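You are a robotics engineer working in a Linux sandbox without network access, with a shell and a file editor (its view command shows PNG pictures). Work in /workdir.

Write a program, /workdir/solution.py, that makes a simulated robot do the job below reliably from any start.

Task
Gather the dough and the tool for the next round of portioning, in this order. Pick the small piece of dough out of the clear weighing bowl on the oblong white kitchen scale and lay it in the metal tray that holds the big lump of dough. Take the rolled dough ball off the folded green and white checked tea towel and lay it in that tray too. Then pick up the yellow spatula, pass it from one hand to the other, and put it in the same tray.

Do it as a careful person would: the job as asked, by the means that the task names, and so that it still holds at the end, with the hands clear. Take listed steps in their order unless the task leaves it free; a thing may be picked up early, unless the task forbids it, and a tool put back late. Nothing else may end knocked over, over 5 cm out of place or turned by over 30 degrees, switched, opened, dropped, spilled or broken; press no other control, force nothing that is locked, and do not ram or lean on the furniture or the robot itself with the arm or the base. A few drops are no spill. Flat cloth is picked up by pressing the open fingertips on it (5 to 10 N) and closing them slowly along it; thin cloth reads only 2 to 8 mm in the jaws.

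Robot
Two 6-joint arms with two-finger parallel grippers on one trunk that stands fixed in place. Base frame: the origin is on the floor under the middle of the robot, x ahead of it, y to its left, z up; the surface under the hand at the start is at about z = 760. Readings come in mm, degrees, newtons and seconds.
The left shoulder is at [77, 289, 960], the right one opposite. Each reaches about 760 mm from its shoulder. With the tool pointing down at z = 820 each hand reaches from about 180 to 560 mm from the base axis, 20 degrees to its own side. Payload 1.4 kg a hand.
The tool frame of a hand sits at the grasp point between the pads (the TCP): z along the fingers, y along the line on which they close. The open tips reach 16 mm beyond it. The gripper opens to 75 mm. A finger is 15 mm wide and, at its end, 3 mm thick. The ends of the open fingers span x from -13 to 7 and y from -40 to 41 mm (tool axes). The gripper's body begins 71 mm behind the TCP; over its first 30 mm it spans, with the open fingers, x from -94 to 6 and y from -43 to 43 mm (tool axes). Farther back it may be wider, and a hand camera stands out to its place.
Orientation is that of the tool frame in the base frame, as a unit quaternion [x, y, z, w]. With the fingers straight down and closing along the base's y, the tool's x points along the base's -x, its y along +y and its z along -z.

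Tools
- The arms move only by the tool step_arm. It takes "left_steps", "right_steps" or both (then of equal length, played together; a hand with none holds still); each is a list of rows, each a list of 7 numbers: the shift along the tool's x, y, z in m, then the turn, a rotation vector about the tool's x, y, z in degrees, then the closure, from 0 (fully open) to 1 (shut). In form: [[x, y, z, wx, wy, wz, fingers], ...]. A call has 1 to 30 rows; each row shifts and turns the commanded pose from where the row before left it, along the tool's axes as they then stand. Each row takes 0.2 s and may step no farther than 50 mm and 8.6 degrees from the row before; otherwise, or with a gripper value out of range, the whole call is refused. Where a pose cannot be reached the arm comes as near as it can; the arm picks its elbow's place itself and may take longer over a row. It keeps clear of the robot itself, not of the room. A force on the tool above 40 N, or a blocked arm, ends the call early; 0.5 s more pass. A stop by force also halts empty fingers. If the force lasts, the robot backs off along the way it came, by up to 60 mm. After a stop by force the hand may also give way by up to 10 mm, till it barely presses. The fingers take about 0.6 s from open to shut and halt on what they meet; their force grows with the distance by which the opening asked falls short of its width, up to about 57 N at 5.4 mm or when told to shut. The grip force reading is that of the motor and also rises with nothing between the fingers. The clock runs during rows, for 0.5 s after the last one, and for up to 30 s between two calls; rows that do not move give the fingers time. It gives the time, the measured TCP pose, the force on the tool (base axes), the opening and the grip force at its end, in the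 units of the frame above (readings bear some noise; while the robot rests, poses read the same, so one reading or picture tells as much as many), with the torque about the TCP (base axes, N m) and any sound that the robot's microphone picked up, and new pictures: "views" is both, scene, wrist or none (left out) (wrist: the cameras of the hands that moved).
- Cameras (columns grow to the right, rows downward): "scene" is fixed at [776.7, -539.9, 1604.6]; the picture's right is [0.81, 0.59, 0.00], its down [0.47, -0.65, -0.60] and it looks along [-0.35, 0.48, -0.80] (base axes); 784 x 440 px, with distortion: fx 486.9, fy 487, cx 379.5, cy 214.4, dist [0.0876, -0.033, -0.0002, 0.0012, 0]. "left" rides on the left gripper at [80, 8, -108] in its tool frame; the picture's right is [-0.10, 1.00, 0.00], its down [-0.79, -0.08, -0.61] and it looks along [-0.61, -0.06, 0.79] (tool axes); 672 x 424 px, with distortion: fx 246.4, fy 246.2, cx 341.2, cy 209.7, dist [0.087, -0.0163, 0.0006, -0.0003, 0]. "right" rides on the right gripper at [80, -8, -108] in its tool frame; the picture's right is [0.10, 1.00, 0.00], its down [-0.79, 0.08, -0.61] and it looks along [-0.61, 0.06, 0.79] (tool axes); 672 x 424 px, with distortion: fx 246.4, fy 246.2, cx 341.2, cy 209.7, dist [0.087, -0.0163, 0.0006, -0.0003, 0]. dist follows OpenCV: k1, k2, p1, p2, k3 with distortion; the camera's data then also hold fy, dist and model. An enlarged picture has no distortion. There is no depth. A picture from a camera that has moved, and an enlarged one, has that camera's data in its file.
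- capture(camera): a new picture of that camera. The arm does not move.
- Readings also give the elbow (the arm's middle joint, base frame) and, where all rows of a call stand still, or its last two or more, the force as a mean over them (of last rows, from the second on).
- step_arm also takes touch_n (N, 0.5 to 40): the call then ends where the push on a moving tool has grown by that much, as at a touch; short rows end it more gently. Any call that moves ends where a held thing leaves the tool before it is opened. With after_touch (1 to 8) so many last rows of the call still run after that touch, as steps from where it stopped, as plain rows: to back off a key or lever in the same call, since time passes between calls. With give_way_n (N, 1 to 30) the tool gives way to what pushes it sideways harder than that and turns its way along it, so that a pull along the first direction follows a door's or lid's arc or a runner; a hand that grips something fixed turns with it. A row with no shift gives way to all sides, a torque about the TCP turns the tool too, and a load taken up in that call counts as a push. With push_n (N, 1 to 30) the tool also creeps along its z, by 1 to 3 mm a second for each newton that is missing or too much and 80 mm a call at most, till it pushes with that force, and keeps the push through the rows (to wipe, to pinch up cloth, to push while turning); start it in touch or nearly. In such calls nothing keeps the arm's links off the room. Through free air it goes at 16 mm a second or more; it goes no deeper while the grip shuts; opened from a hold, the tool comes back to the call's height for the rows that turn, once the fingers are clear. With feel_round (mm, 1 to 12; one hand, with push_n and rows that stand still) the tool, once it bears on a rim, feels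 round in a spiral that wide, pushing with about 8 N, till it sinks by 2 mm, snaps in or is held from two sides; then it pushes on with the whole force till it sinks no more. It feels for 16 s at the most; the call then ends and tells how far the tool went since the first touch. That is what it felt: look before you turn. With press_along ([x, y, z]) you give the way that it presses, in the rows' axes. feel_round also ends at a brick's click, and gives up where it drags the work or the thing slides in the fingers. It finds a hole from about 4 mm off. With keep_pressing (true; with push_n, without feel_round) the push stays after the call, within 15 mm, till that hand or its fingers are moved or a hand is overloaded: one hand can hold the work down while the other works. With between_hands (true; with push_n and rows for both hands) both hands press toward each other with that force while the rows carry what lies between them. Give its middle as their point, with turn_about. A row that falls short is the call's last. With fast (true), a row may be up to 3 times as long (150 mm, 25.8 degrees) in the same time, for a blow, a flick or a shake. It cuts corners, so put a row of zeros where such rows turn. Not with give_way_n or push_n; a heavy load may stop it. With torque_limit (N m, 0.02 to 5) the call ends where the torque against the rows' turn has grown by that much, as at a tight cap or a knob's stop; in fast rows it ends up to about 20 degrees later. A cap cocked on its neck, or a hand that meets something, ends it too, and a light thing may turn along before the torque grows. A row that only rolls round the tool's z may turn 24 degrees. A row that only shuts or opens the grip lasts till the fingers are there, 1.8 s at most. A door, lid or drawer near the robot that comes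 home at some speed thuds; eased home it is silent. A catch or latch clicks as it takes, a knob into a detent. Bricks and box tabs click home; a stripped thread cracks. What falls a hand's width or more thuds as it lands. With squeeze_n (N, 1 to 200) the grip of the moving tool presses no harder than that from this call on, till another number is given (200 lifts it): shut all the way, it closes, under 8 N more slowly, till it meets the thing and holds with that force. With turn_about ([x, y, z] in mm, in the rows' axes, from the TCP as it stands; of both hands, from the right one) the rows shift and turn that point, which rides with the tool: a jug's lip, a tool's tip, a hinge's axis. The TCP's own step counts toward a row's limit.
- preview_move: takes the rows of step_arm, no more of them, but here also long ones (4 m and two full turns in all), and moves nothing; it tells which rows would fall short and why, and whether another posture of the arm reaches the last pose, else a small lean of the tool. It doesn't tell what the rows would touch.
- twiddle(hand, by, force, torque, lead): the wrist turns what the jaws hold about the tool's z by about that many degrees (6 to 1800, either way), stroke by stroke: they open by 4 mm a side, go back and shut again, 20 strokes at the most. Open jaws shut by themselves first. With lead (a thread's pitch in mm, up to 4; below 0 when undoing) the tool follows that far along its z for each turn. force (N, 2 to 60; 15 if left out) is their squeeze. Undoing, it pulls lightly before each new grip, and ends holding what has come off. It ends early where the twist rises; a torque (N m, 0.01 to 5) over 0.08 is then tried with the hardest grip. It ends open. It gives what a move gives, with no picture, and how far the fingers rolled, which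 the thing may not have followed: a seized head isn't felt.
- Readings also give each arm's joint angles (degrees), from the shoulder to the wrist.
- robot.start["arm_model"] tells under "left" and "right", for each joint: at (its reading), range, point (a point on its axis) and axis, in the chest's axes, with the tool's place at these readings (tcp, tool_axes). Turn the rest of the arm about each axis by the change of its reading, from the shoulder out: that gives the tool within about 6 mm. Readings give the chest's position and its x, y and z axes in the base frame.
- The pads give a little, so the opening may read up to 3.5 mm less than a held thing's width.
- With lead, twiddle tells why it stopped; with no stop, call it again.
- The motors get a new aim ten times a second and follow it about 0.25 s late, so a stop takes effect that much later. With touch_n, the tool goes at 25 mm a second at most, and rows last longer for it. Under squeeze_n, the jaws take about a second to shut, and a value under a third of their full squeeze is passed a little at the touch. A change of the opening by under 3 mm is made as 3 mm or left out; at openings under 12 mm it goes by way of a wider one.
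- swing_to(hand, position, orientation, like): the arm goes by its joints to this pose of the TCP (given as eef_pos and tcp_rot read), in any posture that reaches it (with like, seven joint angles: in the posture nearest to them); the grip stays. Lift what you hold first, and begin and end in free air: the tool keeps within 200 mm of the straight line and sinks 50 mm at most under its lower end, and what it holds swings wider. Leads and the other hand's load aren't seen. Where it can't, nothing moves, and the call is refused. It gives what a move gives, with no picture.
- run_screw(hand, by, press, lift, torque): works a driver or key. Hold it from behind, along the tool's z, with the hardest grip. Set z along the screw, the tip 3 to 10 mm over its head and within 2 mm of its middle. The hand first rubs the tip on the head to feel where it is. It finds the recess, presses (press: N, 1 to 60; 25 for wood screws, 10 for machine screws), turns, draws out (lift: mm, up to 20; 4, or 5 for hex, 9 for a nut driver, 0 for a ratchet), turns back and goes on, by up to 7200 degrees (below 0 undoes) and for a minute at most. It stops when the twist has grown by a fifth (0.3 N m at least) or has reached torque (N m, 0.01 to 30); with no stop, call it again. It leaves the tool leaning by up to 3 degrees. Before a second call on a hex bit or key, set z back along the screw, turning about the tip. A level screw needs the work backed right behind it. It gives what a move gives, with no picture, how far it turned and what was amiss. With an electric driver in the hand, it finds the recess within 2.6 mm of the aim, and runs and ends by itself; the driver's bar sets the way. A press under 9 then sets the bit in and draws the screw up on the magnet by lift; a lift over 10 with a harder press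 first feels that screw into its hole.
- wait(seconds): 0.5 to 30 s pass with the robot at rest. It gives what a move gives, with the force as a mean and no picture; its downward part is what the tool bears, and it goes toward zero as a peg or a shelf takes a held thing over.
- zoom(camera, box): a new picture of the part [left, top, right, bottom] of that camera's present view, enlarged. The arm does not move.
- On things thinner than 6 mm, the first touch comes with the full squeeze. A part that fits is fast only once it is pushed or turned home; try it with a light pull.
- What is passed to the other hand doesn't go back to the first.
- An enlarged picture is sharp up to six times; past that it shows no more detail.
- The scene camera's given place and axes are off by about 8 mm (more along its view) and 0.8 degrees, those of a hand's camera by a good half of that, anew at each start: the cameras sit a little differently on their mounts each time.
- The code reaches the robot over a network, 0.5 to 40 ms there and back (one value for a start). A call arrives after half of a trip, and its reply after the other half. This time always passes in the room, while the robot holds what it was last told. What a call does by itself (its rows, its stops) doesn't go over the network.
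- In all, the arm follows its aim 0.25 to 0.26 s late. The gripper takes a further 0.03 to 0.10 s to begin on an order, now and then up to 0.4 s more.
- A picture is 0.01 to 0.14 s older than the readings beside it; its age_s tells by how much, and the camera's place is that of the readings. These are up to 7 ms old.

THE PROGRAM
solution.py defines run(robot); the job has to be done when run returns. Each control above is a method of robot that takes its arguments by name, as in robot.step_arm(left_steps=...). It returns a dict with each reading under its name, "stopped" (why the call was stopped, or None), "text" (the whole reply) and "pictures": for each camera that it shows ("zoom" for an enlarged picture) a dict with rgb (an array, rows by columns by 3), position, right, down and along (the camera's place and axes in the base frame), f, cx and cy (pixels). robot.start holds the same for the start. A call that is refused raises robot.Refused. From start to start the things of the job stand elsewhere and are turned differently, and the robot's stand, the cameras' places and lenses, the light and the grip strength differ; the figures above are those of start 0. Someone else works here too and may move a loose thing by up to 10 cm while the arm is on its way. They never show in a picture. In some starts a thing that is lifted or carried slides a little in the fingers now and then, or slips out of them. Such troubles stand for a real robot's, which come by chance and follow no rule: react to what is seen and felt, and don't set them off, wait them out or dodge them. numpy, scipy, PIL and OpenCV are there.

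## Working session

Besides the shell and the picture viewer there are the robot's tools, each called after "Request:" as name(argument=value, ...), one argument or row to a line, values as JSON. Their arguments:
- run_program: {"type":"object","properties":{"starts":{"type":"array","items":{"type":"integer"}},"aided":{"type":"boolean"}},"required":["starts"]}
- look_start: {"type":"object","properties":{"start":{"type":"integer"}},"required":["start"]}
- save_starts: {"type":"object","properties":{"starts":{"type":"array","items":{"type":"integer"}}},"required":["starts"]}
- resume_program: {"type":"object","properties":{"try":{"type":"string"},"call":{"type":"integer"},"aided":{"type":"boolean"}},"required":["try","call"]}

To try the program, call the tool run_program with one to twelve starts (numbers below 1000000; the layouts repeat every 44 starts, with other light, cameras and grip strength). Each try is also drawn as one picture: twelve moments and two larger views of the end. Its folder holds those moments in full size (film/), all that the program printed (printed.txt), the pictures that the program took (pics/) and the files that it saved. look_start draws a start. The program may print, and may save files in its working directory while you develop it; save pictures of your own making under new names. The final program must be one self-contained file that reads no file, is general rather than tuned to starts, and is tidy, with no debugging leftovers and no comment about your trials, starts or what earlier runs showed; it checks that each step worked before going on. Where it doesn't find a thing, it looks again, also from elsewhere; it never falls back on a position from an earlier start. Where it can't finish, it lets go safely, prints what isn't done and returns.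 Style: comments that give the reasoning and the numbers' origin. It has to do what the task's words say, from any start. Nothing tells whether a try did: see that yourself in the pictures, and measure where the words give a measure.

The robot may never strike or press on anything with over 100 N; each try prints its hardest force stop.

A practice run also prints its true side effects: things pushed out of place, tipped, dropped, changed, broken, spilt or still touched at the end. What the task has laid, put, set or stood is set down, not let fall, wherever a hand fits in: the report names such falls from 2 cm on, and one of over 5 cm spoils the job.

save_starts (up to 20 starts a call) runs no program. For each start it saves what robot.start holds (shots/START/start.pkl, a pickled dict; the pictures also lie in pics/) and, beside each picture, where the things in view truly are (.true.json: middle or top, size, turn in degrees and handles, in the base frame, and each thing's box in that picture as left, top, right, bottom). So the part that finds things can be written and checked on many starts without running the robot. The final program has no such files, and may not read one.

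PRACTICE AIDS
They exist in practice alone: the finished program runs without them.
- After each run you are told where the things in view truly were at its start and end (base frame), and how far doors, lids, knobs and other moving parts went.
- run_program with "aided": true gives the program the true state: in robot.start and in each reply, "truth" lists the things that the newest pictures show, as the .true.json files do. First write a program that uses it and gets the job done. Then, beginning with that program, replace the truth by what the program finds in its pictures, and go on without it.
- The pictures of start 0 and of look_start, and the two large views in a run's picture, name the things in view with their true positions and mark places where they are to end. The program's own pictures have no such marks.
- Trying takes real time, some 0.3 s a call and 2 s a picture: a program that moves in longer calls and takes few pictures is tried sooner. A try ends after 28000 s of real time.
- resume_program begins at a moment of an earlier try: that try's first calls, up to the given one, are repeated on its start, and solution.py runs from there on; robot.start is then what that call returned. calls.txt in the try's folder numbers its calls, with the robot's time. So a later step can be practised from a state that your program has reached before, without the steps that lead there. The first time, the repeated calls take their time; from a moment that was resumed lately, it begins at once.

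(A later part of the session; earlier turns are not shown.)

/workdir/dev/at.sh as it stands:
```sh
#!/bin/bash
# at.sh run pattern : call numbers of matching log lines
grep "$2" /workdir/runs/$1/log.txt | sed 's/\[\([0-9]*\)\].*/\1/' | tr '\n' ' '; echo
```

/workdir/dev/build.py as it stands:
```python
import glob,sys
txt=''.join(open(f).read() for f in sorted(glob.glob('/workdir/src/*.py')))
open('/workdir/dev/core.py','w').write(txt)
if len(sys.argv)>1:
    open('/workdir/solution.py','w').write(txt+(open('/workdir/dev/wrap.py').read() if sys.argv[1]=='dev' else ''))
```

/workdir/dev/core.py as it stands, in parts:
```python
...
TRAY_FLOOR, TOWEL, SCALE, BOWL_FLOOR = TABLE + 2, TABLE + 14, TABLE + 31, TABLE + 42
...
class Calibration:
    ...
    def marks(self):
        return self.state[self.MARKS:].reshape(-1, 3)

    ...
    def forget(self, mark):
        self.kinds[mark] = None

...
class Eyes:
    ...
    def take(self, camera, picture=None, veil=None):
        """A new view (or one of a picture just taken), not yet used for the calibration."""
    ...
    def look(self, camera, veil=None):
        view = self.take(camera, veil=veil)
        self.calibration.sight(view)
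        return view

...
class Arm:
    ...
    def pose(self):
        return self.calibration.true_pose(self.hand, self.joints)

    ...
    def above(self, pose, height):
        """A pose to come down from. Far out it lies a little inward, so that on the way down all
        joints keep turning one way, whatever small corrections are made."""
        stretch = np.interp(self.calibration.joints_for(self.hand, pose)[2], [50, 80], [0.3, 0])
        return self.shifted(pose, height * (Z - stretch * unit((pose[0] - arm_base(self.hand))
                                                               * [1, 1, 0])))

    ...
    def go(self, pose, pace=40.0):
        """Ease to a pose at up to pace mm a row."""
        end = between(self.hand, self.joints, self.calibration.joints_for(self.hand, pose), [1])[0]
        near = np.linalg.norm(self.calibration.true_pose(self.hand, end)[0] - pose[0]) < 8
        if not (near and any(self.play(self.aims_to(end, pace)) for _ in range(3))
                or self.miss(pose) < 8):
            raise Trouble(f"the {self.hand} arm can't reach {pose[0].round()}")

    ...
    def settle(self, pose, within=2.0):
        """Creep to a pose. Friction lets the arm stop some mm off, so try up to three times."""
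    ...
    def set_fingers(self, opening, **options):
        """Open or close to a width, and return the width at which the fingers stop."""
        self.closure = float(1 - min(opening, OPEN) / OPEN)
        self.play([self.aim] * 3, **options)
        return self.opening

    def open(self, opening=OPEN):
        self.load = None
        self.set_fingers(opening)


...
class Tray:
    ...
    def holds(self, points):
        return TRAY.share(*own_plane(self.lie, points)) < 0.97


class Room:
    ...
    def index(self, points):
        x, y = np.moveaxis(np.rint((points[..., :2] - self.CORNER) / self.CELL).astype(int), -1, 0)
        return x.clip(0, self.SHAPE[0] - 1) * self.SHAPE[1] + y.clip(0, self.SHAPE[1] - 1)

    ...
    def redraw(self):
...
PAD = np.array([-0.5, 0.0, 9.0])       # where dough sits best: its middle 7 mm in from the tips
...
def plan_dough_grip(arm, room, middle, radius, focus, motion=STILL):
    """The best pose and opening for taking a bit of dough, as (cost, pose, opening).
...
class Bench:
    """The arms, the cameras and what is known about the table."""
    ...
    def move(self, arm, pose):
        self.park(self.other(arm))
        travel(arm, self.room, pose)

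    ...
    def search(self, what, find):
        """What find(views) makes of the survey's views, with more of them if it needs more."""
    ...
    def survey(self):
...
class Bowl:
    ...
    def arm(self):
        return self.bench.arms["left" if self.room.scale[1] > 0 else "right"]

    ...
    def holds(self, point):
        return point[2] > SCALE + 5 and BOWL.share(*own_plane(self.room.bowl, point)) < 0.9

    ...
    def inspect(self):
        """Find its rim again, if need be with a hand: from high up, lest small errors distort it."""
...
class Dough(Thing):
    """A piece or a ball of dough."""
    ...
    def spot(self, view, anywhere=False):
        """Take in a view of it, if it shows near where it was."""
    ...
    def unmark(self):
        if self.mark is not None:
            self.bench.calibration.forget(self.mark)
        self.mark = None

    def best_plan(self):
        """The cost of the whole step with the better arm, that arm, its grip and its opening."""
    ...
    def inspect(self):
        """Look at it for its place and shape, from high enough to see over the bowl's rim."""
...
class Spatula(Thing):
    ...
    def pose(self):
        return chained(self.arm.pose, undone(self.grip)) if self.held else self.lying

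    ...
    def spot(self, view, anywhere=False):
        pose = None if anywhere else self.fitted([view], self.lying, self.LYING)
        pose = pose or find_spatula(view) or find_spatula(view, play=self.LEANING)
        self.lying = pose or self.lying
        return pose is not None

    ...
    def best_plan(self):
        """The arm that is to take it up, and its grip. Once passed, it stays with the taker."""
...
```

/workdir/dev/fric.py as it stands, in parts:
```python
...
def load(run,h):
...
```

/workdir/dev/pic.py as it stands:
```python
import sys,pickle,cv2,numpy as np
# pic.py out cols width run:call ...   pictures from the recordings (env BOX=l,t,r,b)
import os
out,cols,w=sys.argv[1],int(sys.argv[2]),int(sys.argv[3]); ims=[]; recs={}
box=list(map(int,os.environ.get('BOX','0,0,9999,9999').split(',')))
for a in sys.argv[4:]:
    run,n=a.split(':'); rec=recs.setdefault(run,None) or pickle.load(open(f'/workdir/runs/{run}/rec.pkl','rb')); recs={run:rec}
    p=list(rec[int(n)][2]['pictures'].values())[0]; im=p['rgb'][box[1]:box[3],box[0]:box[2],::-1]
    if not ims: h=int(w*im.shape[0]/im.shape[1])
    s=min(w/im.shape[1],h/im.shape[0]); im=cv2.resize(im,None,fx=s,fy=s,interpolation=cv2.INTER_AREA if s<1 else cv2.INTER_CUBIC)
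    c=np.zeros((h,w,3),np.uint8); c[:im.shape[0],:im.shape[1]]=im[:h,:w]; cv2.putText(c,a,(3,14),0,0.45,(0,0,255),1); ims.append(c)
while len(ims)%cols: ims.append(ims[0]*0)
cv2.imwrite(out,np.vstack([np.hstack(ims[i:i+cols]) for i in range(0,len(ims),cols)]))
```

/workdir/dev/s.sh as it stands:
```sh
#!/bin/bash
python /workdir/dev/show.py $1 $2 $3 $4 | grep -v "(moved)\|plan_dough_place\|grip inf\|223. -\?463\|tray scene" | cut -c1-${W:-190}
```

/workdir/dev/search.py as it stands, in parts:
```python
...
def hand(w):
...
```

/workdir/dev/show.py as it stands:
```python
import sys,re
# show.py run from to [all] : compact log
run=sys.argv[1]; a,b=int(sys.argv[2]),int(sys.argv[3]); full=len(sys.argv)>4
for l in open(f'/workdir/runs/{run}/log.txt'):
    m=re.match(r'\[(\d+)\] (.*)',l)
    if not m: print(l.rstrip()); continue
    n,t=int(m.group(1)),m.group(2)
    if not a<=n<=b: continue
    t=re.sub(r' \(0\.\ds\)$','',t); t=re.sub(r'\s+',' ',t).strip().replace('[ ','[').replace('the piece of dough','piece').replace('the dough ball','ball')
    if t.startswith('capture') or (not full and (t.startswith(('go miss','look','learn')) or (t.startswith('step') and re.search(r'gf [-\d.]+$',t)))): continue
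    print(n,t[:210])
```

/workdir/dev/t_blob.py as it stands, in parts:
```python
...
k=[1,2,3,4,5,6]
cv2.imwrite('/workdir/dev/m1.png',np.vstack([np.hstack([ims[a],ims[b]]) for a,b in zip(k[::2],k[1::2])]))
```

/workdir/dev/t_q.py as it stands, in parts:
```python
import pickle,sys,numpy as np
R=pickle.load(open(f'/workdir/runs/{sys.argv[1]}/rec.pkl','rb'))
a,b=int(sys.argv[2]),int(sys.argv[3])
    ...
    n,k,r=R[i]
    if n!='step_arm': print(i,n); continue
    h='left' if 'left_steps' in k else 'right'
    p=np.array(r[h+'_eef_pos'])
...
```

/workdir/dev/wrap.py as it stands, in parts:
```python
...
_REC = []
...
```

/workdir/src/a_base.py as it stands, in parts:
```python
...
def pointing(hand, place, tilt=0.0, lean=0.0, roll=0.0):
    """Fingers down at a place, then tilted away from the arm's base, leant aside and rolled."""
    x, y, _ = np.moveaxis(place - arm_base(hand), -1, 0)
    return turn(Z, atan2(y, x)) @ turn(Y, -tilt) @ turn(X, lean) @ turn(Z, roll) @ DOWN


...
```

```bash
cd /workdir; cat > dev/exp5.py <<'E'

def _run(robot):
    bench=Bench(robot); bench.survey()
    cal=bench.calibration
    kinds=np.array(cal.kinds); M=cal.marks
    idx=[i for i in range(len(M)) if kinds[i]=='dough' and not bench.tray.holds(M[i]) and M[i,2]<TOWEL+16]
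    for t in bench.room.trays[1:]: t.filled[:]=False
    bench.room.redraw()
    variants=[(2,20),(3,20),(1.5,20),(2.5,20),(2,0),(4,22),(2,22),(3,22)]
    k=0
    for i in idx:
        plans=[(plan_dough_grip(a,bench.room,cal.marks[i],13.5,np.zeros(3)),a) for a in bench.arms.values()]
        (cost,pose,opening),arm=min(plans,key=lambda p:p[0][0])
        if cost>5: continue
        off=pose[0]-cal.marks[i]; aim=lambda:(cal.marks[i]+off,pose[1])
        try:
            bench.move(arm,arm.above(aim(),70)); bench.eyes.look(arm.hand)
            arm.go(arm.above(aim(),28),pace=12); bench.eyes.look(arm.hand)
            arm.open(36); arm.settle(aim())
            sq,w=variants[k%len(variants)]; k+=1
            out=[]
            def rec():
                r=_REC[-1][2]; out.append('%.1f/%.1f'%(r[arm.hand+'_gripper_width'],r[arm.hand+'_grasp_force']))
            for _ in range(4): arm.set_fingers(w,squeeze_n=sq); rec()
            arm.go(arm.above(arm.pose,30),pace=10); out.append('lift'); rec()
            r=robot.capture(camera=arm.hand)
            T=[t for t in r.get('truth') or [] if 'dough' in t['name'] and 'centre' in t]
            t=min(T,key=lambda t:np.linalg.norm(np.array(t['centre'])[:2]-cal.marks[i][:2]))
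            robot.wait(seconds=15); out.append('wait'); rec()
            print(arm.hand[0],'sq',sq,'w',w,' '.join(out),'z',t['centre'][2])
            arm.settle(aim(),within=3); arm.set_fingers(40,squeeze_n=200); cal.forget(i); arm.go(arm.above(arm.pose,60),pace=15); arm.open()
        except Trouble as e: print(e)
E
python dev/build.py dev; cat dev/exp5.py >> solution.py
```

```text
(no output)
```

Request:
run_program(
  starts=[31,0],
  aided=true,
)

```text
start 31: the program ran to its end; ended at 755 s after 302 calls; force stops 0; side effects: none; picture: runs/024_start31/film.png
truly, at the start (base frame, mm): dough piece middle [643.0, -336.0, 812.0]; work tray top [608.0, -81.0, 763.0], turned -86.0 degrees; dough ball middle [380.0, -230.0, 786.0]; spatula middle [228.0, 46.0, 763.0], turned 61.0 degrees; work tray middle [608.0, -81.0, 774.0], turned -86.0 degrees; folded tea towel middle [355.0, -205.0, 768.0], turned -90.0 degrees; scale zero button middle [532.0, -329.0, 787.0], slid to -0.0 (shut 0.0, open 2.0); dough ball middle [514.0, 147.0, 773.0]; scale power button middle [604.0, -277.0, 787.0], slid to -0.0 (shut 0.0, open 2.0); dough ball middle [562.0, 144.0, 774.0]; dough ball middle [574.0, 97.0, 774.0]; weighing bowl middle [622.0, -379.0, 833.0], turned -144.0 degrees; kitchen scale middle [604.0, -354.0, 780.0], turned -144.0 degrees; dough ball middle [561.0, 195.0, 772.0]; dough piece middle [617.0, -97.0, 773.0]; dough ball middle [561.0, 239.0, 774.0]
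truly, at the end (base frame, mm): dough piece middle [643.0, -336.0, 812.0]; work tray top [608.0, -81.0, 763.0], turned -86.0 degrees; dough ball middle [372.0, -224.0, 782.0]; spatula middle [228.0, 46.0, 763.0], turned 61.0 degrees; work tray middle [608.0, -81.0, 774.0], turned -86.0 degrees; dough ball middle [654.0, 213.0, 773.0]; dough ball middle [613.0, 200.0, 772.0]; dough ball middle [608.0, 260.0, 772.0]; dough ball middle [661.0, 252.0, 768.0]; dough ball middle [571.0, 200.0, 772.0]; dough ball middle [644.0, 158.0, 770.0]; dough ball middle [692.0, 223.0, 772.0]; tray of dough balls middle [572.0, 231.0, 774.0], turned -87.0 degrees; dough ball middle [608.0, 152.0, 772.0]; dough ball middle [565.0, 245.0, 774.0]; dough ball middle [691.0, 266.0, 774.0]
truly, parts that move: scale zero button slides from 0 (shut) to 2 (open) mm: -0 at the start, -0 to -0 on the way, -0 at the end; scale power button slides from 0 (shut) to 2 (open) mm: -0 at the start, -0 to -0 on the way, -0 at the end
r sq 2 w 20 20.5/0.0 20.5/0.1 20.8/0.0 20.8/0.0 lift 20.8/0.0 wait 20.8/0.2 z 786.0
l sq 3 w 20 18.2/0.2 18.2/0.5 18.2/0.4 18.2/0.5 lift 18.2/0.0 wait 18.2/0.3 z 799.0
l sq 1.5 w 20 18.2/0.6 18.2/0.8 18.2/0.3 18.2/0.3 lift 18.2/0.1 wait 18.2/0.0 z 801.0
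l sq 2.5 w 20 20.0/0.1 20.0/0.0 20.0/0.1 20.0/0.0 lift 20.0/0.1 wait 20.0/0.1 z 802.0
l sq 2 w 0 11.2/2.6 11.2/1.7 11.2/1.4 10.9/1.7 lift 6.5/3.2 wait 6.2/2.0 z 798.0
l sq 4 w 22 21.3/0.3 21.3/0.0 21.3/0.4 21.3/0.2 lift 21.3/0.0 wait 21.3/0.4 z 799.0
l sq 2 w 22 20.3/0.5 20.3/0.1 20.3/0.5 20.3/0.4 lift 20.3/0.4 wait 20.3/0.1 z 802.0
l sq 3 w 22 21.3/0.2 21.3/0.2 21.3/0.3 21.3/0.0 lift 21.3/0.0 wait 21.3/0.6 z 799.0
l sq 2 w 20 18.2/0.7 19.0/0.1 18.2/0.6 17.9/0.6 lift 20.8/0.5 wait 17.9/0.0 z 774.0
l sq 3 w 20 20.0/0.4 20.0/0.3 20.0/0.7 20.0/0.5 lift 20.0/0.1 wait 20.0/0.6 z 800.0
l sq 1.5 w 20 18.2/0.9 18.2/0.6 18.2/0.3 18.2/0.3 lift 18.2/0.1 wait 18.2/0.5 z 800.0
l sq 2.5 w 20 20.0/0.3 20.0/0.3 20.0/0.3 20.0/0.5 lift 20.0/0.2 wait 20.0/0.3 z 798.0
l sq 2 w 0 10.9/1.7 10.7/1.4 10.7/1.2 0.5/28.6 lift 0.5/27.3 wait 0.5/27.3 z 798.0
l sq 4 w 22 23.1/0.0 23.1/0.0 23.1/0.1 23.1/0.2 lift 23.1/0.2 wait 23.1/0.0 z 785.0
l sq 2 w 22 21.3/0.2 21.3/0.3 21.1/0.5 21.1/0.7 lift 21.1/0.1 wait 21.1/0.3 z 802.0

start 0: the program ran to its end; ended at 869 s after 343 calls; force stops 0; side effects: ball was pushed out of place; picture: runs/024_start0/film.png
truly, at the start (base frame, mm): dough piece middle [643.0, -336.0, 812.0]; work tray top [608.0, -81.0, 763.0], turned -86.0 degrees; dough ball middle [380.0, -230.0, 786.0]; spatula middle [259.0, 87.0, 763.0], turned -172.0 degrees; work tray middle [608.0, -81.0, 774.0], turned -86.0 degrees; folded tea towel middle [355.0, -205.0, 768.0], turned -90.0 degrees; dough ball middle [514.0, 148.0, 773.0]; dough ball middle [561.0, 145.0, 774.0]; dough ball middle [574.0, 97.0, 774.0]; dough ball middle [561.0, 195.0, 772.0]; dough ball middle [561.0, 239.0, 774.0]; tray of dough balls middle [566.0, 226.0, 774.0],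 turned -87.0 degrees; dough ball middle [604.0, 148.0, 772.0]; scale zero button middle [532.0, -328.0, 787.0], slid to -0.0 (shut 0.0, open 2.0); dough ball middle [620.0, 101.0, 773.0]; dough ball middle [607.0, 197.0, 773.0]
truly, at the end (base frame, mm): dough piece middle [643.0, -336.0, 812.0]; work tray top [608.0, -81.0, 763.0], turned -86.0 degrees; dough ball middle [385.0, -252.0, 779.0]; spatula middle [259.0, 87.0, 763.0], turned -172.0 degrees; work tray middle [608.0, -81.0, 774.0], turned -86.0 degrees; dough ball middle [557.0, 142.0, 774.0]; dough ball middle [530.0, 119.0, 770.0]; dough ball middle [599.0, 108.0, 768.0]; dough ball middle [602.0, 145.0, 772.0]; dough ball middle [513.0, 144.0, 773.0]; dough ball middle [627.0, 98.0, 773.0]; dough ball middle [651.0, 101.0, 773.0]; dough ball middle [553.0, 197.0, 772.0]; dough ball middle [643.0, 152.0, 773.0]; dough ball middle [603.0, 195.0, 773.0]; tray of dough balls middle [566.0, 223.0, 774.0], turned -87.0 degrees
truly, parts that move: scale zero button slides from 0 (shut) to 2 (open) mm: -0 at the start, -0 to -0 on the way, -0 at the end; scale power button slides from 0 (shut) to 2 (open) mm: -0 at the start, -0 to -0 on the way, -0 at the end
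l sq 2 w 20 19.9/0.3 19.9/0.5 19.9/0.2 19.9/0.2 lift 19.9/0.2 wait 19.9/0.1 z 801.0
l sq 3 w 20 20.3/0.3 20.3/0.3 20.3/0.1 20.3/0.4 lift 20.3/0.3 wait 20.3/0.1 z 801.0
l sq 1.5 w 20 19.9/0.3 19.9/0.2 19.9/0.1 19.9/0.1 lift 19.9/0.0 wait 19.9/0.3 z 801.0
l sq 2.5 w 20 20.3/0.0 20.3/0.1 20.3/0.1 20.3/0.2 lift 20.3/0.0 wait 20.3/0.2 z 775.0
l sq 2 w 0 12.6/1.4 9.4/2.0 9.4/1.2 9.4/1.4 lift 0.3/49.7 wait 0.0/50.0 z 803.0
l sq 4 w 22 21.0/0.1 21.0/0.0 21.0/0.5 21.0/0.2 lift 21.0/0.2 wait 21.0/0.2 z 801.0
l sq 2 w 22 23.1/0.0 19.9/0.6 19.9/1.1 19.9/0.3 lift 22.8/0.2 wait 19.9/0.0 z 773.0
l sq 3 w 22 21.0/0.1 21.0/0.7 21.0/0.2 21.0/0.4 lift 21.0/0.0 wait 21.0/0.4 z 800.0
l sq 2 w 20 18.2/0.5 18.2/0.3 18.2/0.2 18.2/0.2 lift 18.2/0.4 wait 18.2/0.2 z 800.0
l sq 3 w 20 19.9/0.1 19.9/0.4 19.9/0.3 19.9/0.3 lift 19.9/0.3 wait 19.9/0.2 z 802.0
l sq 1.5 w 20 18.2/0.2 18.2/0.0 18.2/0.8 18.2/0.4 lift 18.2/0.6 wait 18.2/0.3 z 803.0
l sq 2.5 w 20 19.9/0.3 19.9/0.2 19.9/0.6 19.9/0.1 lift 19.9/0.6 wait 19.9/0.2 z 800.0
r sq 2 w 0 10.8/2.2 10.8/1.7 10.8/1.8 10.8/1.4 lift 0.3/51.1 wait 0.3/50.8 z 815.0
l sq 4 w 22 21.0/0.0 21.0/0.1 21.0/0.5 21.0/0.2 lift 21.0/0.6 wait 21.0/0.1 z 800.0
l sq 2 w 22 20.3/0.2 20.3/0.1 20.3/0.2 20.3/0.3 lift 20.3/0.1 wait 20.3/0.1 z 792.0
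l sq 3 w 22 20.3/0.8 20.3/0.5 20.3/0.6 20.3/0.4 lift 20.3/0.1 wait 20.3/0.2 z 801.0
l sq 2 w 20 18.2/0.7 18.2/0.3 18.2/0.3 18.2/0.5 lift 18.2/0.8 wait 18.2/0.5 z 803.0
l sq 3 w 20 18.2/0.7 18.2/0.5 18.2/0.5 18.2/1.3 lift 18.2/0.2 wait 20.6/0.1 z 792.0
```

```bash
cd /workdir; cat > dev/t_q2.py <<'E'
import pickle,sys,glob,numpy as np
import matplotlib; matplotlib.use('Agg'); import matplotlib.pyplot as plt
D=[]
for d in sorted(glob.glob('/workdir/runs/02[01]_*')):
    R=pickle.load(open(d+'/rec.pkl','rb')); last={'left':75,'right':75}; t0=0
    for i,(n,k,r) in enumerate(R):
        if n=='step_arm':
            h='left' if 'left_steps' in k else 'right'
            c=75*(1-k[h+'_steps'][-1][6])
            if abs(c-last[h])>0.01 and 5<c<70: D.append((c,r[h+'_gripper_width'],r[h+'_grasp_force'],c-last[h],r['time']-t0,len(k[h+'_steps'])))
            last[h]=c
        t0=r.get('time',t0)
D=np.array(D)
f,a=plt.subplots(1,3,figsize=(15,5))
for m,c in ((D[:,3]>0,'b'),(D[:,3]<0,'r')):
    a[0].plot(D[m,0],D[m,1]-D[m,0],c+'.'); a[1].plot(D[m,1]-D[m,0],D[m,2],c+'.'); a[2].plot(D[m,1]-D[m,0],D[m,4]-.2*D[m,5],c+'.')
a[0].set_xlabel('cmd');a[0].set_ylabel('err');a[1].set_xlabel('err');a[1].set_ylabel('gf');a[2].set_ylabel('extra time');a[2].set_ylim(0,2)
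plt.tight_layout();plt.savefig('/workdir/dev/m1.png',dpi=70)
E
python dev/t_q2.py 2>&1 | tail -3
```

```text
    import matplotlib; matplotlib.use('Agg'); import matplotlib.pyplot as plt
    ^^^^^^^^^^^^^^^^^
ModuleNotFoundError: No module named 'matplotlib'
```

```bash
cd /workdir; python - <<'E'
s=open('dev/t_q2.py').read()
s=s.replace("import matplotlib; matplotlib.use('Agg'); import matplotlib.pyplot as plt\n","")
s=s[:s.index('f,a=plt')]+'''
D=D[np.argsort(D[:,0])]
for x in D:
    if x[3]<0 and x[0]<32: print('%.1f>%.1f/%.1f(%.1f)'%(x[0],x[1],x[2],x[4]-.2*x[5]),end='  ')
print()
print(sorted(set(D[:,1])))
for m in (D[:,3]>0,D[:,3]<0):
    e=(D[:,1]-D[:,0])[m&(D[:,0]>31)]; print(len(e),e.mean(),e.std(),e.min(),e.max())
'''
open('dev/t_q2.py','w').write(s)
E
python dev/t_q2.py | sed 's/np.float64//g'
```

```text
12.2>10.6/1.7(0.7)  15.7>15.5/0.9(0.5)  16.5>16.6/0.2(0.7)  19.2>19.5/0.0(0.8)  19.5>18.2/0.6(0.7)  19.7>19.9/0.0(0.7)  19.8>18.3/1.3(0.7)  19.8>20.0/0.1(0.7)  19.9>20.5/0.0(1.1)  19.9>19.2/0.5(0.7)  19.9>18.8/0.1(0.7)  20.0>19.0/0.5(0.8)  20.0>19.1/0.5(0.8)  20.0>20.0/1.2(0.5)  20.0>19.8/0.0(0.9)  20.2>20.5/0.2(0.6)  20.3>19.9/0.6(0.7)  20.4>20.0/0.6(0.6)  21.9>21.6/0.8(0.5)  22.3>22.1/1.1(0.6)  22.8>22.8/0.3(0.5)  22.8>23.4/0.0(1.1)  22.8>23.0/1.3(0.5)  23.0>23.1/0.6(0.6)  23.0>22.4/0.2(0.5)  23.1>23.3/0.9(0.5)  23.2>23.1/0.0(0.5)  23.2>23.0/0.1(0.5)  23.3>23.2/0.1(0.6)  23.3>23.1/0.0(0.5)  23.3>22.9/0.0(0.5)  23.4>23.9/0.3(0.5)  23.4>23.0/0.1(0.6)  23.4>23.8/0.1(0.6)  23.5>24.4/0.5(1.0)  23.5>23.2/0.0(0.5)  23.5>23.0/0.1(0.5)  23.5>23.7/0.8(0.8)  23.5>23.1/0.2(0.6)  23.5>23.5/0.4(0.5)  23.7>23.5/0.1(0.5)  23.8>23.9/0.0(0.5)  23.9>24.1/0.1(0.5)  23.9>24.0/0.1(0.5)  24.2>25.0/0.0(1.1)  25.4>25.4/1.1(0.6)  25.8>26.8/0.2(0.7)  26.3>26.6/0.1(0.5)  26.3>26.3/0.3(0.5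)  26.3>26.6/0.1(0.5)  26.5>26.9/0.0(0.7)  26.5>26.7/0.0(0.6)  26.6>26.5/0.1(0.5)  26.7>26.9/0.1(0.7)  26.7>27.3/0.7(0.6)  26.8>27.0/0.0(0.5)  26.8>27.3/0.1(0.7)  26.8>27.0/0.1(0.7)  26.9>26.8/0.5(0.5)  26.9>26.9/0.3(1.1)  26.9>26.8/0.4(0.7)  27.0>26.8/0.3(0.6)  27.0>27.0/0.0(0.7)  27.0>26.9/0.1(0.9)  27.0>27.1/0.0(0.7)  27.0>27.3/0.0(0.8)  27.2>27.5/0.0(1.0)  27.3>26.9/0.0(0.9)  27.4>26.9/0.1(0.6)  27.4>27.0/0.4(0.6)  27.7>27.6/2.5(0.6)  28.9>29.2/0.7(0.5)  29.3>30.8/0.3(1.0)  29.8>29.6/0.1(0.8)  29.8>30.2/1.2(0.7)  29.8>29.8/0.0(0.8)  30.0>29.7/0.0(0.7)  30.1>30.4/0.4(0.9)  30.2>30.0/0.0(1.1)  30.3>30.0/0.2(0.7)  30.5>30.8/1.0(1.0)  30.5>31.5/0.0(0.7)  30.9>31.1/0.1(0.7)  31.2>31.2/1.6(0.7)  31.7>31.7/0.0(0.9)  
[(10.6), (15.5), (16.6), (18.2), (18.3), (18.8), (19.0), (19.1), (19.2), (19.5), (19.8), (19.9), (20.0), (20.5), (21.6), (22.1), (22.4), (22.8), (22.9), (23.0), (23.1), (23.2), (23.3), (23.4), (23.5), (23.7), (23.8), (23.9), (24.0), (24.1), (24.2), (24.4), (24.8), (25.0), (25.4), (26.3), (26.5), (26.6), (26.7), (26.8), (26.9), (27.0), (27.1), (27.3), (27.5), (27.6), (29.2), (29.6), (29.7), (29.8), (30.0), (30.2), (30.4), (30.7), (30.8), (31.1), (31.2), (31.5), (31.7), (32.2), (32.3), (32.9), (33.0), (33.1), (33.9), (34.0), (34.1), (34.6), (35.5), (35.6), (35.7), (35.8), (35.9), (36.0), (36.1), (36.2), (36.4), (36.5), (36.6), (36.8), (36.9), (37.0), (37.1), (37.4), (38.0), (38.1), (38.9), (39.0), (39.1), (39.5), (39.7), (40.1), (40.8), (41.0), (41.4), (41.6), (41.8), (41.9), (42.0), (42.9), (43.0), (49.4), (49.6), (49.8), (49.9), (50.0), (50.2), (50.3), (50.4), (51.0), (51.5)]
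56 -0.041071428571428904 0.2396252920963158 -0.6000000000000014 0.5
70 0.05498468864640011 0.43423275543451795 -0.6789067421773893 1.5
```

```bash
cd /workdir; BOX=220,130,470,330 python dev/pic.py dev/m1.png 3 420 021_start31:58 021_start31:64 021_start31:78 021_start31:84 021_start31:98 021_start31:104; ls shots | head -3; python - <<'E'
import json,glob
for t in json.load(open(glob.glob('/workdir/shots/0/pics/*scene*.true.json')[0])) if True else []:
    print(t if isinstance(t,str) else {k:v for k,v in t.items() if k!='box'} if 'towel' in t['name'] else '',end='')
E
```

```text
0
1
10
time_sthings
```

View /workdir/dev/m1.png

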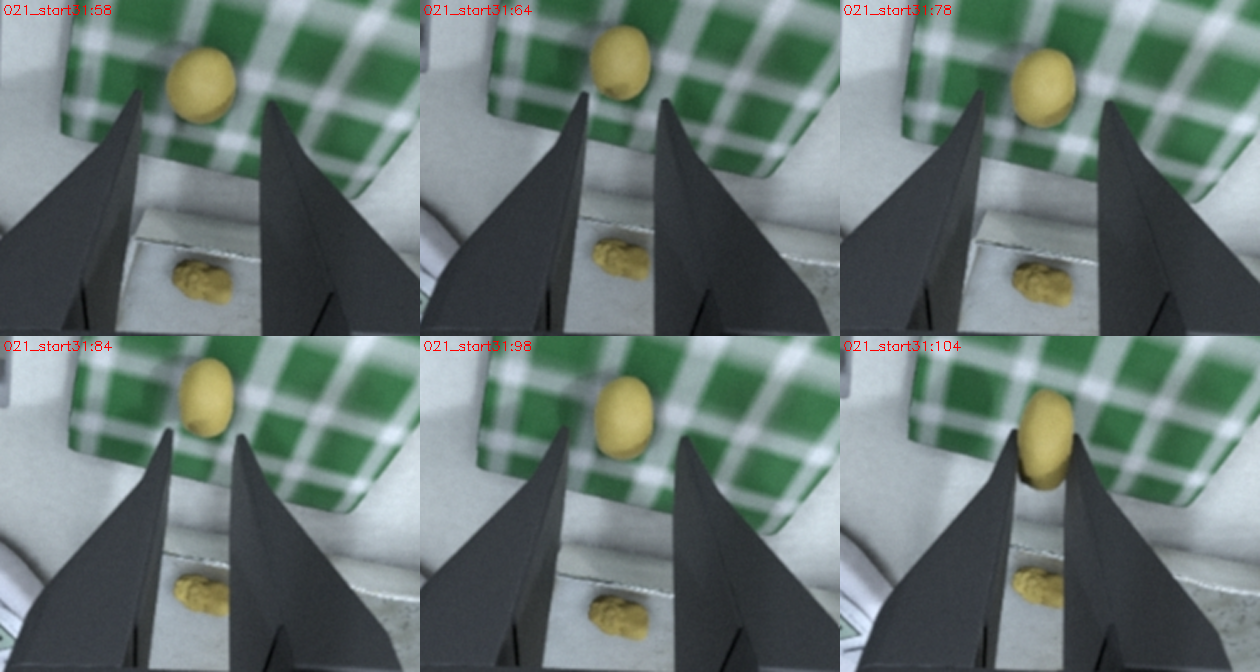

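```bash
cd /workdir; cat > dev/exp5.py <<'E'

def _run(robot):
    bench=Bench(robot); bench.survey()
    cal=bench.calibration
    def truth(r,p):
        T=[t for t in r.get('truth') or [] if 'dough' in t['name'] and 'centre' in t]
        return min(T,key=lambda t:np.linalg.norm(np.array(t['centre'])[:2]-p[:2]))
    place=bench.search("the ball", bench.find_ball)
    class B: holds=lambda s,p:False
    ball=Dough(bench,'ball',place,B()); ball.inspect(); arm=ball.best_plan()[1]
    for k,(up,last) in enumerate([(0,3.5),(0,3.5),(3.5,3.5),(3.5,3.5),(0,4.5),(0,4.5),(3.5,4.5),(3.5,4.5),(3.5,3.5),(3.5,3.5),(0,3.5),(0,3.5)]):
        try:
            rot=pointing(arm.hand,ball.place,0,0,-45+90*(k%2))
            aim=lambda:(ball.place-rot@PAD+up*Z,rot)
            ball.unmark()
            bench.move(arm,arm.above(aim(),65)); v=bench.eyes.look(arm.hand); ball.spot(v)
            arm.open(44); arm.go(arm.above(aim(),28),pace=12); ball.spot(bench.eyes.take(arm.hand))
            arm.settle(aim()); z=arm.pose[0][2]-16
            out=[]
            def rec():
                r=_REC[-1][2]; out.append('%.1f/%.1f'%(r[arm.hand+'_gripper_width'],r[arm.hand+'_grasp_force']))
            for w in (37,23+last+3.5,23+last,23): arm.set_fingers(w); rec()
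            arm.go(arm.above(arm.pose,25),pace=10); out.append('lift'); rec()
            t=truth(robot.capture(camera=arm.hand),ball.place)
            print('up',up,'tips %.1f'%z,'ballz %.1f'%ball.place[2],' '.join(out),t['centre'])
            arm.settle(aim(),within=3); arm.set_fingers(44); arm.go(arm.above(arm.pose,60),pace=15); arm.open()
        except Trouble as e: print(e)
E
python dev/build.py dev; cat dev/exp5.py >> solution.py
```

```text
(no output)
```

Request:
run_program(
  starts=[31,25,13],
  aided=true,
)

```text
start 31: the program ran to its end; ended at 407 s after 218 calls; force stops 0; side effects: none; picture: runs/025_start31/film.png
truly, at the start (base frame, mm): dough piece middle [643.0, -336.0, 812.0]; work tray top [608.0, -81.0, 763.0], turned -86.0 degrees; dough ball middle [380.0, -230.0, 786.0]; spatula middle [228.0, 46.0, 763.0], turned 61.0 degrees; work tray middle [608.0, -81.0, 774.0], turned -86.0 degrees; folded tea towel middle [355.0, -205.0, 768.0], turned -90.0 degrees; scale zero button middle [532.0, -329.0, 787.0], slid to -0.0 (shut 0.0, open 2.0); dough ball middle [514.0, 147.0, 773.0]; scale power button middle [604.0, -277.0, 787.0], slid to -0.0 (shut 0.0, open 2.0); dough ball middle [562.0, 144.0, 774.0]; dough ball middle [574.0, 97.0, 774.0]; weighing bowl middle [622.0, -379.0, 833.0], turned -144.0 degrees; kitchen scale middle [604.0, -354.0, 780.0], turned -144.0 degrees; dough ball middle [561.0, 195.0, 772.0]; dough piece middle [617.0, -97.0, 773.0]; dough ball middle [561.0, 239.0, 774.0]
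truly, at the end (base frame, mm): dough piece middle [643.0, -336.0, 812.0]; work tray top [608.0, -81.0, 763.0], turned -86.0 degrees; dough ball middle [361.0, -220.0, 788.0]; spatula middle [228.0, 46.0, 763.0], turned 61.0 degrees; work tray middle [608.0, -81.0, 774.0], turned -86.0 degrees; folded tea towel middle [357.0, -206.0, 768.0], turned -89.0 degrees; scale zero button middle [532.0, -329.0, 787.0], slid to -0.0 (shut 0.0, open 2.0); scale power button middle [604.0, -277.0, 787.0], slid to -0.0 (shut 0.0, open 2.0); kitchen scale middle [604.0, -354.0, 780.0], turned -144.0 degrees; dough piece middle [617.0, -97.0, 773.0]; dough piece middle [637.0, -126.0, 771.0]; weighing bowl middle [622.0, -379.0, 833.0], turned -144.0 degrees; dough piece middle [647.0, -100.0, 772.0]; dough piece middle [601.0, -21.0, 770.0]; dough piece middle [675.0, -142.0, 770.0]; dough piece middle [680.0, -116.0, 771.0]
truly, parts that move: scale zero button slides from 0 (shut) to 2 (open) mm: -0 at the start, -0 to -0 on the way, -0 at the end; scale power button slides from 0 (shut) to 2 (open) mm: -0 at the start, -0 to -0 on the way, -0 at the end
up 0 tips 779.7 ballz 785.9 36.9/0.0 29.9/0.1 27.0/0.6 23.1/0.7 lift 22.9/0.4 [381.0, -229.0, 807.0]
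up 0 tips 778.4 ballz 785.4 36.9/0.0 29.9/0.1 26.0/0.2 23.4/0.7 lift 23.4/0.1 [379.0, -229.0, 786.0]
up 3.5 tips 781.3 ballz 785.5 36.9/0.0 29.9/0.0 26.0/0.0 23.1/0.0 lift 23.1/0.1 [368.0, -228.0, 784.0]
up 3.5 tips 782.4 ballz 785.2 36.9/0.1 31.2/0.1 24.2/0.2 21.3/0.3 lift 21.3/0.4 [368.0, -226.0, 807.0]
up 0 tips 778.1 ballz 785.2 36.9/0.1 30.9/0.1 27.6/0.1 22.9/0.1 lift 22.9/0.1 [367.0, -227.0, 807.0]
up 0 tips 777.6 ballz 784.9 36.9/0.1 30.9/0.7 27.3/0.7 23.4/0.1 lift 23.4/0.1 [368.0, -227.0, 805.0]
up 3.5 tips 781.1 ballz 785.2 36.9/0.1 30.9/0.1 28.1/0.0 22.9/0.3 lift 22.9/0.2 [365.0, -230.0, 808.0]
up 3.5 tips 781.5 ballz 785.3 36.9/0.0 30.9/0.0 28.1/0.0 22.9/0.1 lift 22.9/0.1 [364.0, -224.0, 798.0]
up 3.5 tips 780.9 ballz 785.3 36.9/0.0 29.9/0.1 26.0/0.6 23.1/0.0 lift 23.1/0.0 [367.0, -223.0, 806.0]
up 3.5 tips 782.5 ballz 785.6 36.9/0.1 29.9/0.1 26.0/0.0 23.1/0.1 lift 22.9/0.0 [366.0, -218.0, 811.0]
up 0 tips 777.7 ballz 785.1 36.9/0.1 29.9/0.2 27.0/0.3 22.9/0.2 lift 22.9/0.1 [367.0, -217.0, 811.0]
up 0 tips 778.3 ballz 785.1 36.9/0.2 30.2/0.0 26.0/0.1 23.1/0.9 lift 23.1/0.1 [364.0, -218.0, 812.0]

start 25: the program ran to its end; ended at 425 s after 222 calls; force stops 0; side effects: none; picture: runs/025_start25/film.png
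truly, at the start (base frame, mm): dough piece middle [727.0, 182.0, 812.0]; work tray top [523.0, 337.0, 763.0], turned -41.0 degrees; dough ball middle [467.0, 71.0, 786.0]; spatula middle [244.0, 180.0, 763.0], turned -23.0 degrees; work tray middle [523.0, 337.0, 774.0], turned -41.0 degrees; dough ball middle [294.0, 432.0, 773.0]; dough ball middle [330.0, 464.0, 774.0]; dough ball middle [372.0, 439.0, 774.0]; dough ball middle [294.0, 499.0, 772.0]; dough ball middle [358.0, 497.0, 772.0]; dough ball middle [403.0, 474.0, 773.0]; dough ball middle [263.0, 530.0, 774.0]; tray of dough balls middle [276.0, 524.0, 774.0], turned -42.0 degrees; dough ball middle [326.0, 533.0, 773.0]; dough piece middle [475.0, 374.0, 770.0]; dough ball middle [423.0, 499.0, 773.0]
truly, at the end (base frame, mm): dough piece middle [727.0, 182.0, 812.0]; work tray top [523.0, 337.0, 763.0], turned -41.0 degrees; dough ball middle [457.0, 71.0, 786.0]; spatula middle [244.0, 180.0, 763.0], turned -23.0 degrees; work tray middle [523.0, 337.0, 774.0], turned -41.0 degrees; folded tea towel middle [431.0, 70.0, 768.0], turned -45.0 degrees; scale zero button middle [644.0, 109.0, 787.0], slid to -0.0 (shut 0.0, open 2.0); scale power button middle [658.0, 196.0, 787.0], slid to -0.0 (shut 0.0, open 2.0); dough piece middle [540.0, 332.0, 773.0]; kitchen scale middle [713.0, 142.0, 780.0], turned -99.0 degrees; dough piece middle [574.0, 326.0, 771.0]; weighing bowl middle [743.0, 137.0, 833.0], turned -99.0 degrees; dough piece middle [563.0, 351.0, 772.0]; dough piece middle [475.0, 374.0, 770.0]; dough piece middle [613.0, 341.0, 770.0]; dough piece middle [598.0, 364.0, 771.0]
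truly, parts that move: scale zero button slides from 0 (shut) to 2 (open) mm: -0 at the start, -0 to -0 on the way, -0 at the end; scale power button slides from 0 (shut) to 2 (open) mm: -0 at the start, -0 to -0 on the way, -0 at the end
up 0 tips 779.2 ballz 785.0 37.0/0.0 29.9/0.1 26.9/0.1 23.2/1.2 lift 22.9/0.0 [460.0, 75.0, 805.0]
up 0 tips 778.5 ballz 785.0 37.0/0.0 29.9/0.0 26.9/0.0 23.0/0.6 lift 22.9/0.1 [462.0, 73.0, 807.0]
up 3.5 tips 782.1 ballz 785.4 37.0/0.1 29.9/0.0 26.9/0.0 22.9/0.4 lift 22.9/0.4 [463.0, 74.0, 808.0]
up 3.5 tips 782.0 ballz 785.4 37.0/0.1 29.9/0.0 26.9/0.0 22.9/0.5 lift 22.9/0.4 [461.0, 72.0, 808.0]
up 0 tips 778.6 ballz 785.6 37.0/0.0 31.0/0.1 27.8/0.0 23.0/0.3 lift 22.9/0.4 [461.0, 72.0, 809.0]
up 0 tips 777.6 ballz 785.0 37.0/0.1 31.0/0.0 28.0/0.1 23.0/0.5 lift 23.0/0.1 [459.0, 71.0, 809.0]
up 3.5 tips 783.9 ballz 784.7 37.0/0.0 31.0/0.1 28.0/0.0 23.0/0.2 lift 23.0/0.0 [462.0, 73.0, 809.0]
up 3.5 tips 781.6 ballz 784.9 37.0/0.0 31.0/0.1 28.0/0.0 23.0/0.3 lift 23.0/0.2 [459.0, 72.0, 809.0]
up 3.5 tips 781.4 ballz 785.3 37.0/0.1 30.0/0.1 26.0/0.1 23.0/0.0 lift 23.0/0.3 [458.0, 74.0, 809.0]
up 3.5 tips 782.6 ballz 785.4 37.0/0.0 30.0/0.1 26.0/0.1 22.0/0.2 lift 22.0/0.4 [456.0, 73.0, 809.0]
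up 0 tips 778.8 ballz 785.4 37.0/0.0 30.0/0.1 26.0/0.0 23.0/0.0 lift 23.0/0.4 [455.0, 76.0, 807.0]
up 0 tips 777.8 ballz 785.2 37.0/0.0 30.0/0.1 26.0/0.1 23.0/0.2 lift 23.0/0.5 [453.0, 74.0, 808.0]

start 13: the program ran to its end; ended at 389 s after 213 calls; force stops 0; side effects: none; picture: runs/025_start13/film.png
truly, at the start (base frame, mm): dough piece middle [643.0, -386.0, 812.0]; work tray top [608.0, -131.0, 763.0], turned -86.0 degrees; dough ball middle [380.0, -280.0, 786.0]; spatula middle [206.0, -6.0, 763.0], turned -50.0 degrees; work tray middle [608.0, -131.0, 774.0], turned -86.0 degrees; folded tea towel middle [355.0, -255.0, 768.0], turned -90.0 degrees; dough ball middle [514.0, 97.0, 773.0]; scale zero button middle [532.0, -379.0, 787.0], slid to -0.0 (shut 0.0, open 2.0); dough ball middle [562.0, 94.0, 774.0]; dough ball middle [574.0, 47.0, 774.0]; scale power button middle [603.0, -327.0, 787.0], slid to -0.0 (shut 0.0, open 2.0); dough ball middle [561.0, 145.0, 772.0]; dough ball middle [561.0, 189.0, 774.0]; tray of dough balls middle [566.0, 175.0, 774.0], turned -87.0 degrees; dough piece middle [617.0, -147.0, 773.0]; dough ball middle [604.0, 98.0, 772.0]
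truly, at the end (base frame, mm): dough piece middle [643.0, -386.0, 812.0]; work tray top [608.0, -131.0, 763.0], turned -86.0 degrees; dough ball middle [375.0, -280.0, 786.0]; spatula middle [206.0, -6.0, 763.0], turned -50.0 degrees; work tray middle [608.0, -131.0, 774.0], turned -86.0 degrees; folded tea towel middle [354.0, -255.0, 768.0], turned -90.0 degrees; scale zero button middle [532.0, -379.0, 787.0], slid to -0.0 (shut 0.0, open 2.0); scale power button middle [603.0, -327.0, 787.0], slid to -0.0 (shut 0.0, open 2.0); kitchen scale middle [604.0, -404.0, 780.0], turned -144.0 degrees; dough piece middle [617.0, -147.0, 773.0]; weighing bowl middle [622.0, -429.0, 833.0], turned -144.0 degrees; dough piece middle [637.0, -176.0, 771.0]; dough piece middle [646.0, -150.0, 772.0]; dough piece middle [601.0, -71.0, 770.0]; dough piece middle [675.0, -192.0, 770.0]; dough piece middle [680.0, -166.0, 771.0]
truly, parts that move: scale zero button slides from 0 (shut) to 2 (open) mm: -0 at the start, -0 to -0 on the way, -0 at the end; scale power button slides from 0 (shut) to 2 (open) mm: -0 at the start, -0 to -0 on the way, -0 at the end
up 0 tips 778.2 ballz 785.6 36.9/0.0 30.0/0.2 25.8/0.1 23.2/0.6 lift 23.2/0.4 [382.0, -281.0, 810.0]
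up 0 tips 778.1 ballz 785.5 36.9/0.1 30.0/0.1 25.8/0.1 23.2/0.4 lift 23.2/0.6 [381.0, -280.0, 810.0]
up 3.5 tips 781.1 ballz 785.1 36.9/0.0 30.0/0.1 25.8/0.1 23.2/0.5 lift 23.2/0.4 [382.0, -281.0, 810.0]
up 3.5 tips 781.1 ballz 785.4 36.9/0.0 30.0/0.0 25.8/0.2 23.2/0.3 lift 23.2/0.8 [383.0, -281.0, 812.0]
up 0 tips 778.5 ballz 785.8 36.9/0.0 31.2/0.1 28.1/0.1 23.2/0.4 lift 23.2/0.0 [379.0, -282.0, 810.0]
up 0 tips 779.4 ballz 785.7 36.9/0.0 31.2/0.0 28.1/0.1 23.2/0.2 lift 23.2/0.2 [377.0, -281.0, 809.0]
up 3.5 tips 783.4 ballz 785.5 36.9/0.1 31.2/0.0 28.1/0.0 23.2/0.7 lift 23.2/0.3 [378.0, -282.0, 810.0]
up 3.5 tips 780.8 ballz 785.3 36.9/0.1 31.2/0.0 28.1/0.0 23.2/0.2 lift 23.2/0.2 [379.0, -281.0, 810.0]
up 3.5 tips 782.5 ballz 785.6 36.9/0.1 30.0/0.0 25.8/0.0 23.2/0.7 lift 23.2/0.0 [380.0, -282.0, 811.0]
up 3.5 tips 782.0 ballz 785.6 36.9/0.1 30.0/0.0 25.8/0.1 23.2/0.4 lift 23.2/0.1 [378.0, -281.0, 810.0]
up 0 tips 777.6 ballz 785.4 36.9/0.0 30.0/0.2 25.8/0.1 23.2/0.2 lift 23.2/0.1 [380.0, -282.0, 812.0]
up 0 tips 780.0 ballz 785.8 36.9/0.0 30.0/0.0 25.8/0.1 23.2/0.1 lift 23.2/0.3 [377.0, -279.0, 810.0]
```

```bash
cd /workdir; cat dev/ed.py; cat runs/021_start34/printed.txt; dev/at.sh 021_start34 "done\|withdraw"; dev/s.sh 021_start34 45 75 | head -60
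```

```text
def rep(f,a,b):
    f=f if '/' in f else f'/workdir/src/{f}.py'
    t=open(f).read(); assert t.count(a)==1,(a,t.count(a)); open(f,'w').write(t.replace(a,b))
def span(f,a,b,new):
    f=f if '/' in f else f'/workdir/src/{f}.py'
    t=open(f).read(); assert t.count(a)==1,(a,t.count(a)); i=t.index(a); k=t.index(b,i) if b else len(t); open(f,'w').write(t[:i]+new+t[k:])
the dough ball: it doesn't show where it was
the dough ball: it doesn't show where it was
the dough ball: it doesn't show where it was
the dough ball: the right arm can't reach [ 188. -426.  859.]
the dough ball: the right arm can't reach [ 190. -427.  858.]
the dough ball: the right arm can't reach [ 191. -427.  858.]
the dough ball: it doesn't show where it was
the dough ball: the right arm can't reach [ 191. -428.  859.]
Stopped: the dough ball didn't get into the tray in 8 attempts. Still to be put in the tray: the dough ball, the spatula.
47 57 68 79 95 110 125 135 151 152 
47 spot piece right True mark 32 used True [375.3 -541.1 773.5] err [7.3 0.9 2.5] size 14.9 slim 1.93
47 deliver piece done (7.2s)
47 plan_dough_grip 87.6 left [179.1 -421.1 794.9] tilt 67 q [-82. 85. 30. -3. -3. -18.] radius 13.0 focus [0. 0. 0.] crowd 77.0 open 40
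47 plan_dough_grip 0.0 right [181.1 -431.7 794.5] tilt 0 q [-49. 6. 147. 25. -1. 12.] radius 13.0 focus [0. 0. 0.] crowd 0.0 open 40
48 travel right [144.5 -481.3 1010. ] tilt 0 q [-69. -7. 104. 80. -1. 4.] miss [-1.6 -2.2 1.2]
49 spot ball right True mark None used False [188.7 -434.2 785.5] err [11.7 -3.2 -0.5]
50 travel right [186.2 -480.2 1050. ] tilt 10 q [-59. -10. 96. 81. -0. 4.] miss [1.1 1.2 0.2]
51 spot ball right True mark None used False [187.8 -432.2 785.5] err [10.8 -1.2 -0.5]
52 travel right [144.5 -481.3 960. ] tilt 0 q [-69. -7. 115. 69. -1. 4.] miss [-1.6 1.1 0.2]
53 spot ball right True mark None used False [188.8 -435. 785.5] err [11.8 -4. -0.5]
57 withdraw
58 spot ball scene True mark None used False [183.4 -430. 785.5] err [6.4 1. -0.5]
58 plan_dough_grip 80.9 left [182.1 -419.8 793.2] tilt 66 q [-81. 85. 30. -2. -6. -14.] radius 13.0 focus [0. 0. 0.] crowd 74.2 open 40
58 plan_dough_grip 0.0 right [183. -429.7 794.5] tilt 0 q [-49. 5. 147. 25. -1. 13.] radius 13.0 focus [0. 0. 0.] crowd 0.0 open 40
59 travel right [144.5 -481.3 1010. ] tilt 0 q [-69. -7. 104. 80. -1. 5.] miss [-0.8 -1. -0.8]
60 spot ball right True mark None used False [188.7 -434. 785.5] err [11.7 -3. -0.5]
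61 travel right [186.2 -480.2 1050. ] tilt 10 q [-59. -10. 97. 80. 0. 5.] miss [-0.8 1. 2. ]
62 spot ball right True mark None used False [188.8 -432.1 785.5] err [11.8 -1.1 -0.5]
63 travel right [144.5 -481.3 960. ] tilt 0 q [-69. -7. 115. 68. -1. 5.] miss [-0. -0.9 -0.1]
64 spot ball right True mark None used False [189. -435.5 785.5] err [12. -4.5 -0.5]
68 withdraw
69 spot ball scene True mark None used False [183.6 -430.1 785.5] err [6.6 0.9 -0.5]
69 plan_dough_grip 80.9 left [182.4 -419.9 793.2] tilt 66 q [-81. 85. 29. -2. -6. -14.] radius 13.0 focus [0. 0. 0.] crowd 74.2 open 40
69 plan_dough_grip 0.0 right [183.3 -429.7 794.5] tilt 0 q [-50. 6. 147. 25. -1. 9.] radius 13.0 focus [0. 0. 0.] crowd 0.0 open 40
70 travel right [144.5 -481.3 1010. ] tilt 0 q [-70. -7. 104. 80. -1. 5.] miss [-0.1 -0.7 0. ]
71 spot ball right True mark None used False [189. -433.4 785.5] err [12. -2.4 -0.5]
72 travel right [186.2 -480.2 1050. ] tilt 10 q [-60. -10. 97. 80. 0. 5.] miss [-0.4 -0.3 0.2]
73 spot ball right True mark None used False [189.4 -432. 785.5] err [12.4 -1. -0.5]
74 travel right [144.5 -481.3 960. ] tilt 0 q [-70. -7. 116. 68. -1. 5.] miss [-0.4 1.5 -1.3]
75 spot ball right False mark None used False [189.4 -432. 785.5] err [12.4 -1. -0.5]
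```

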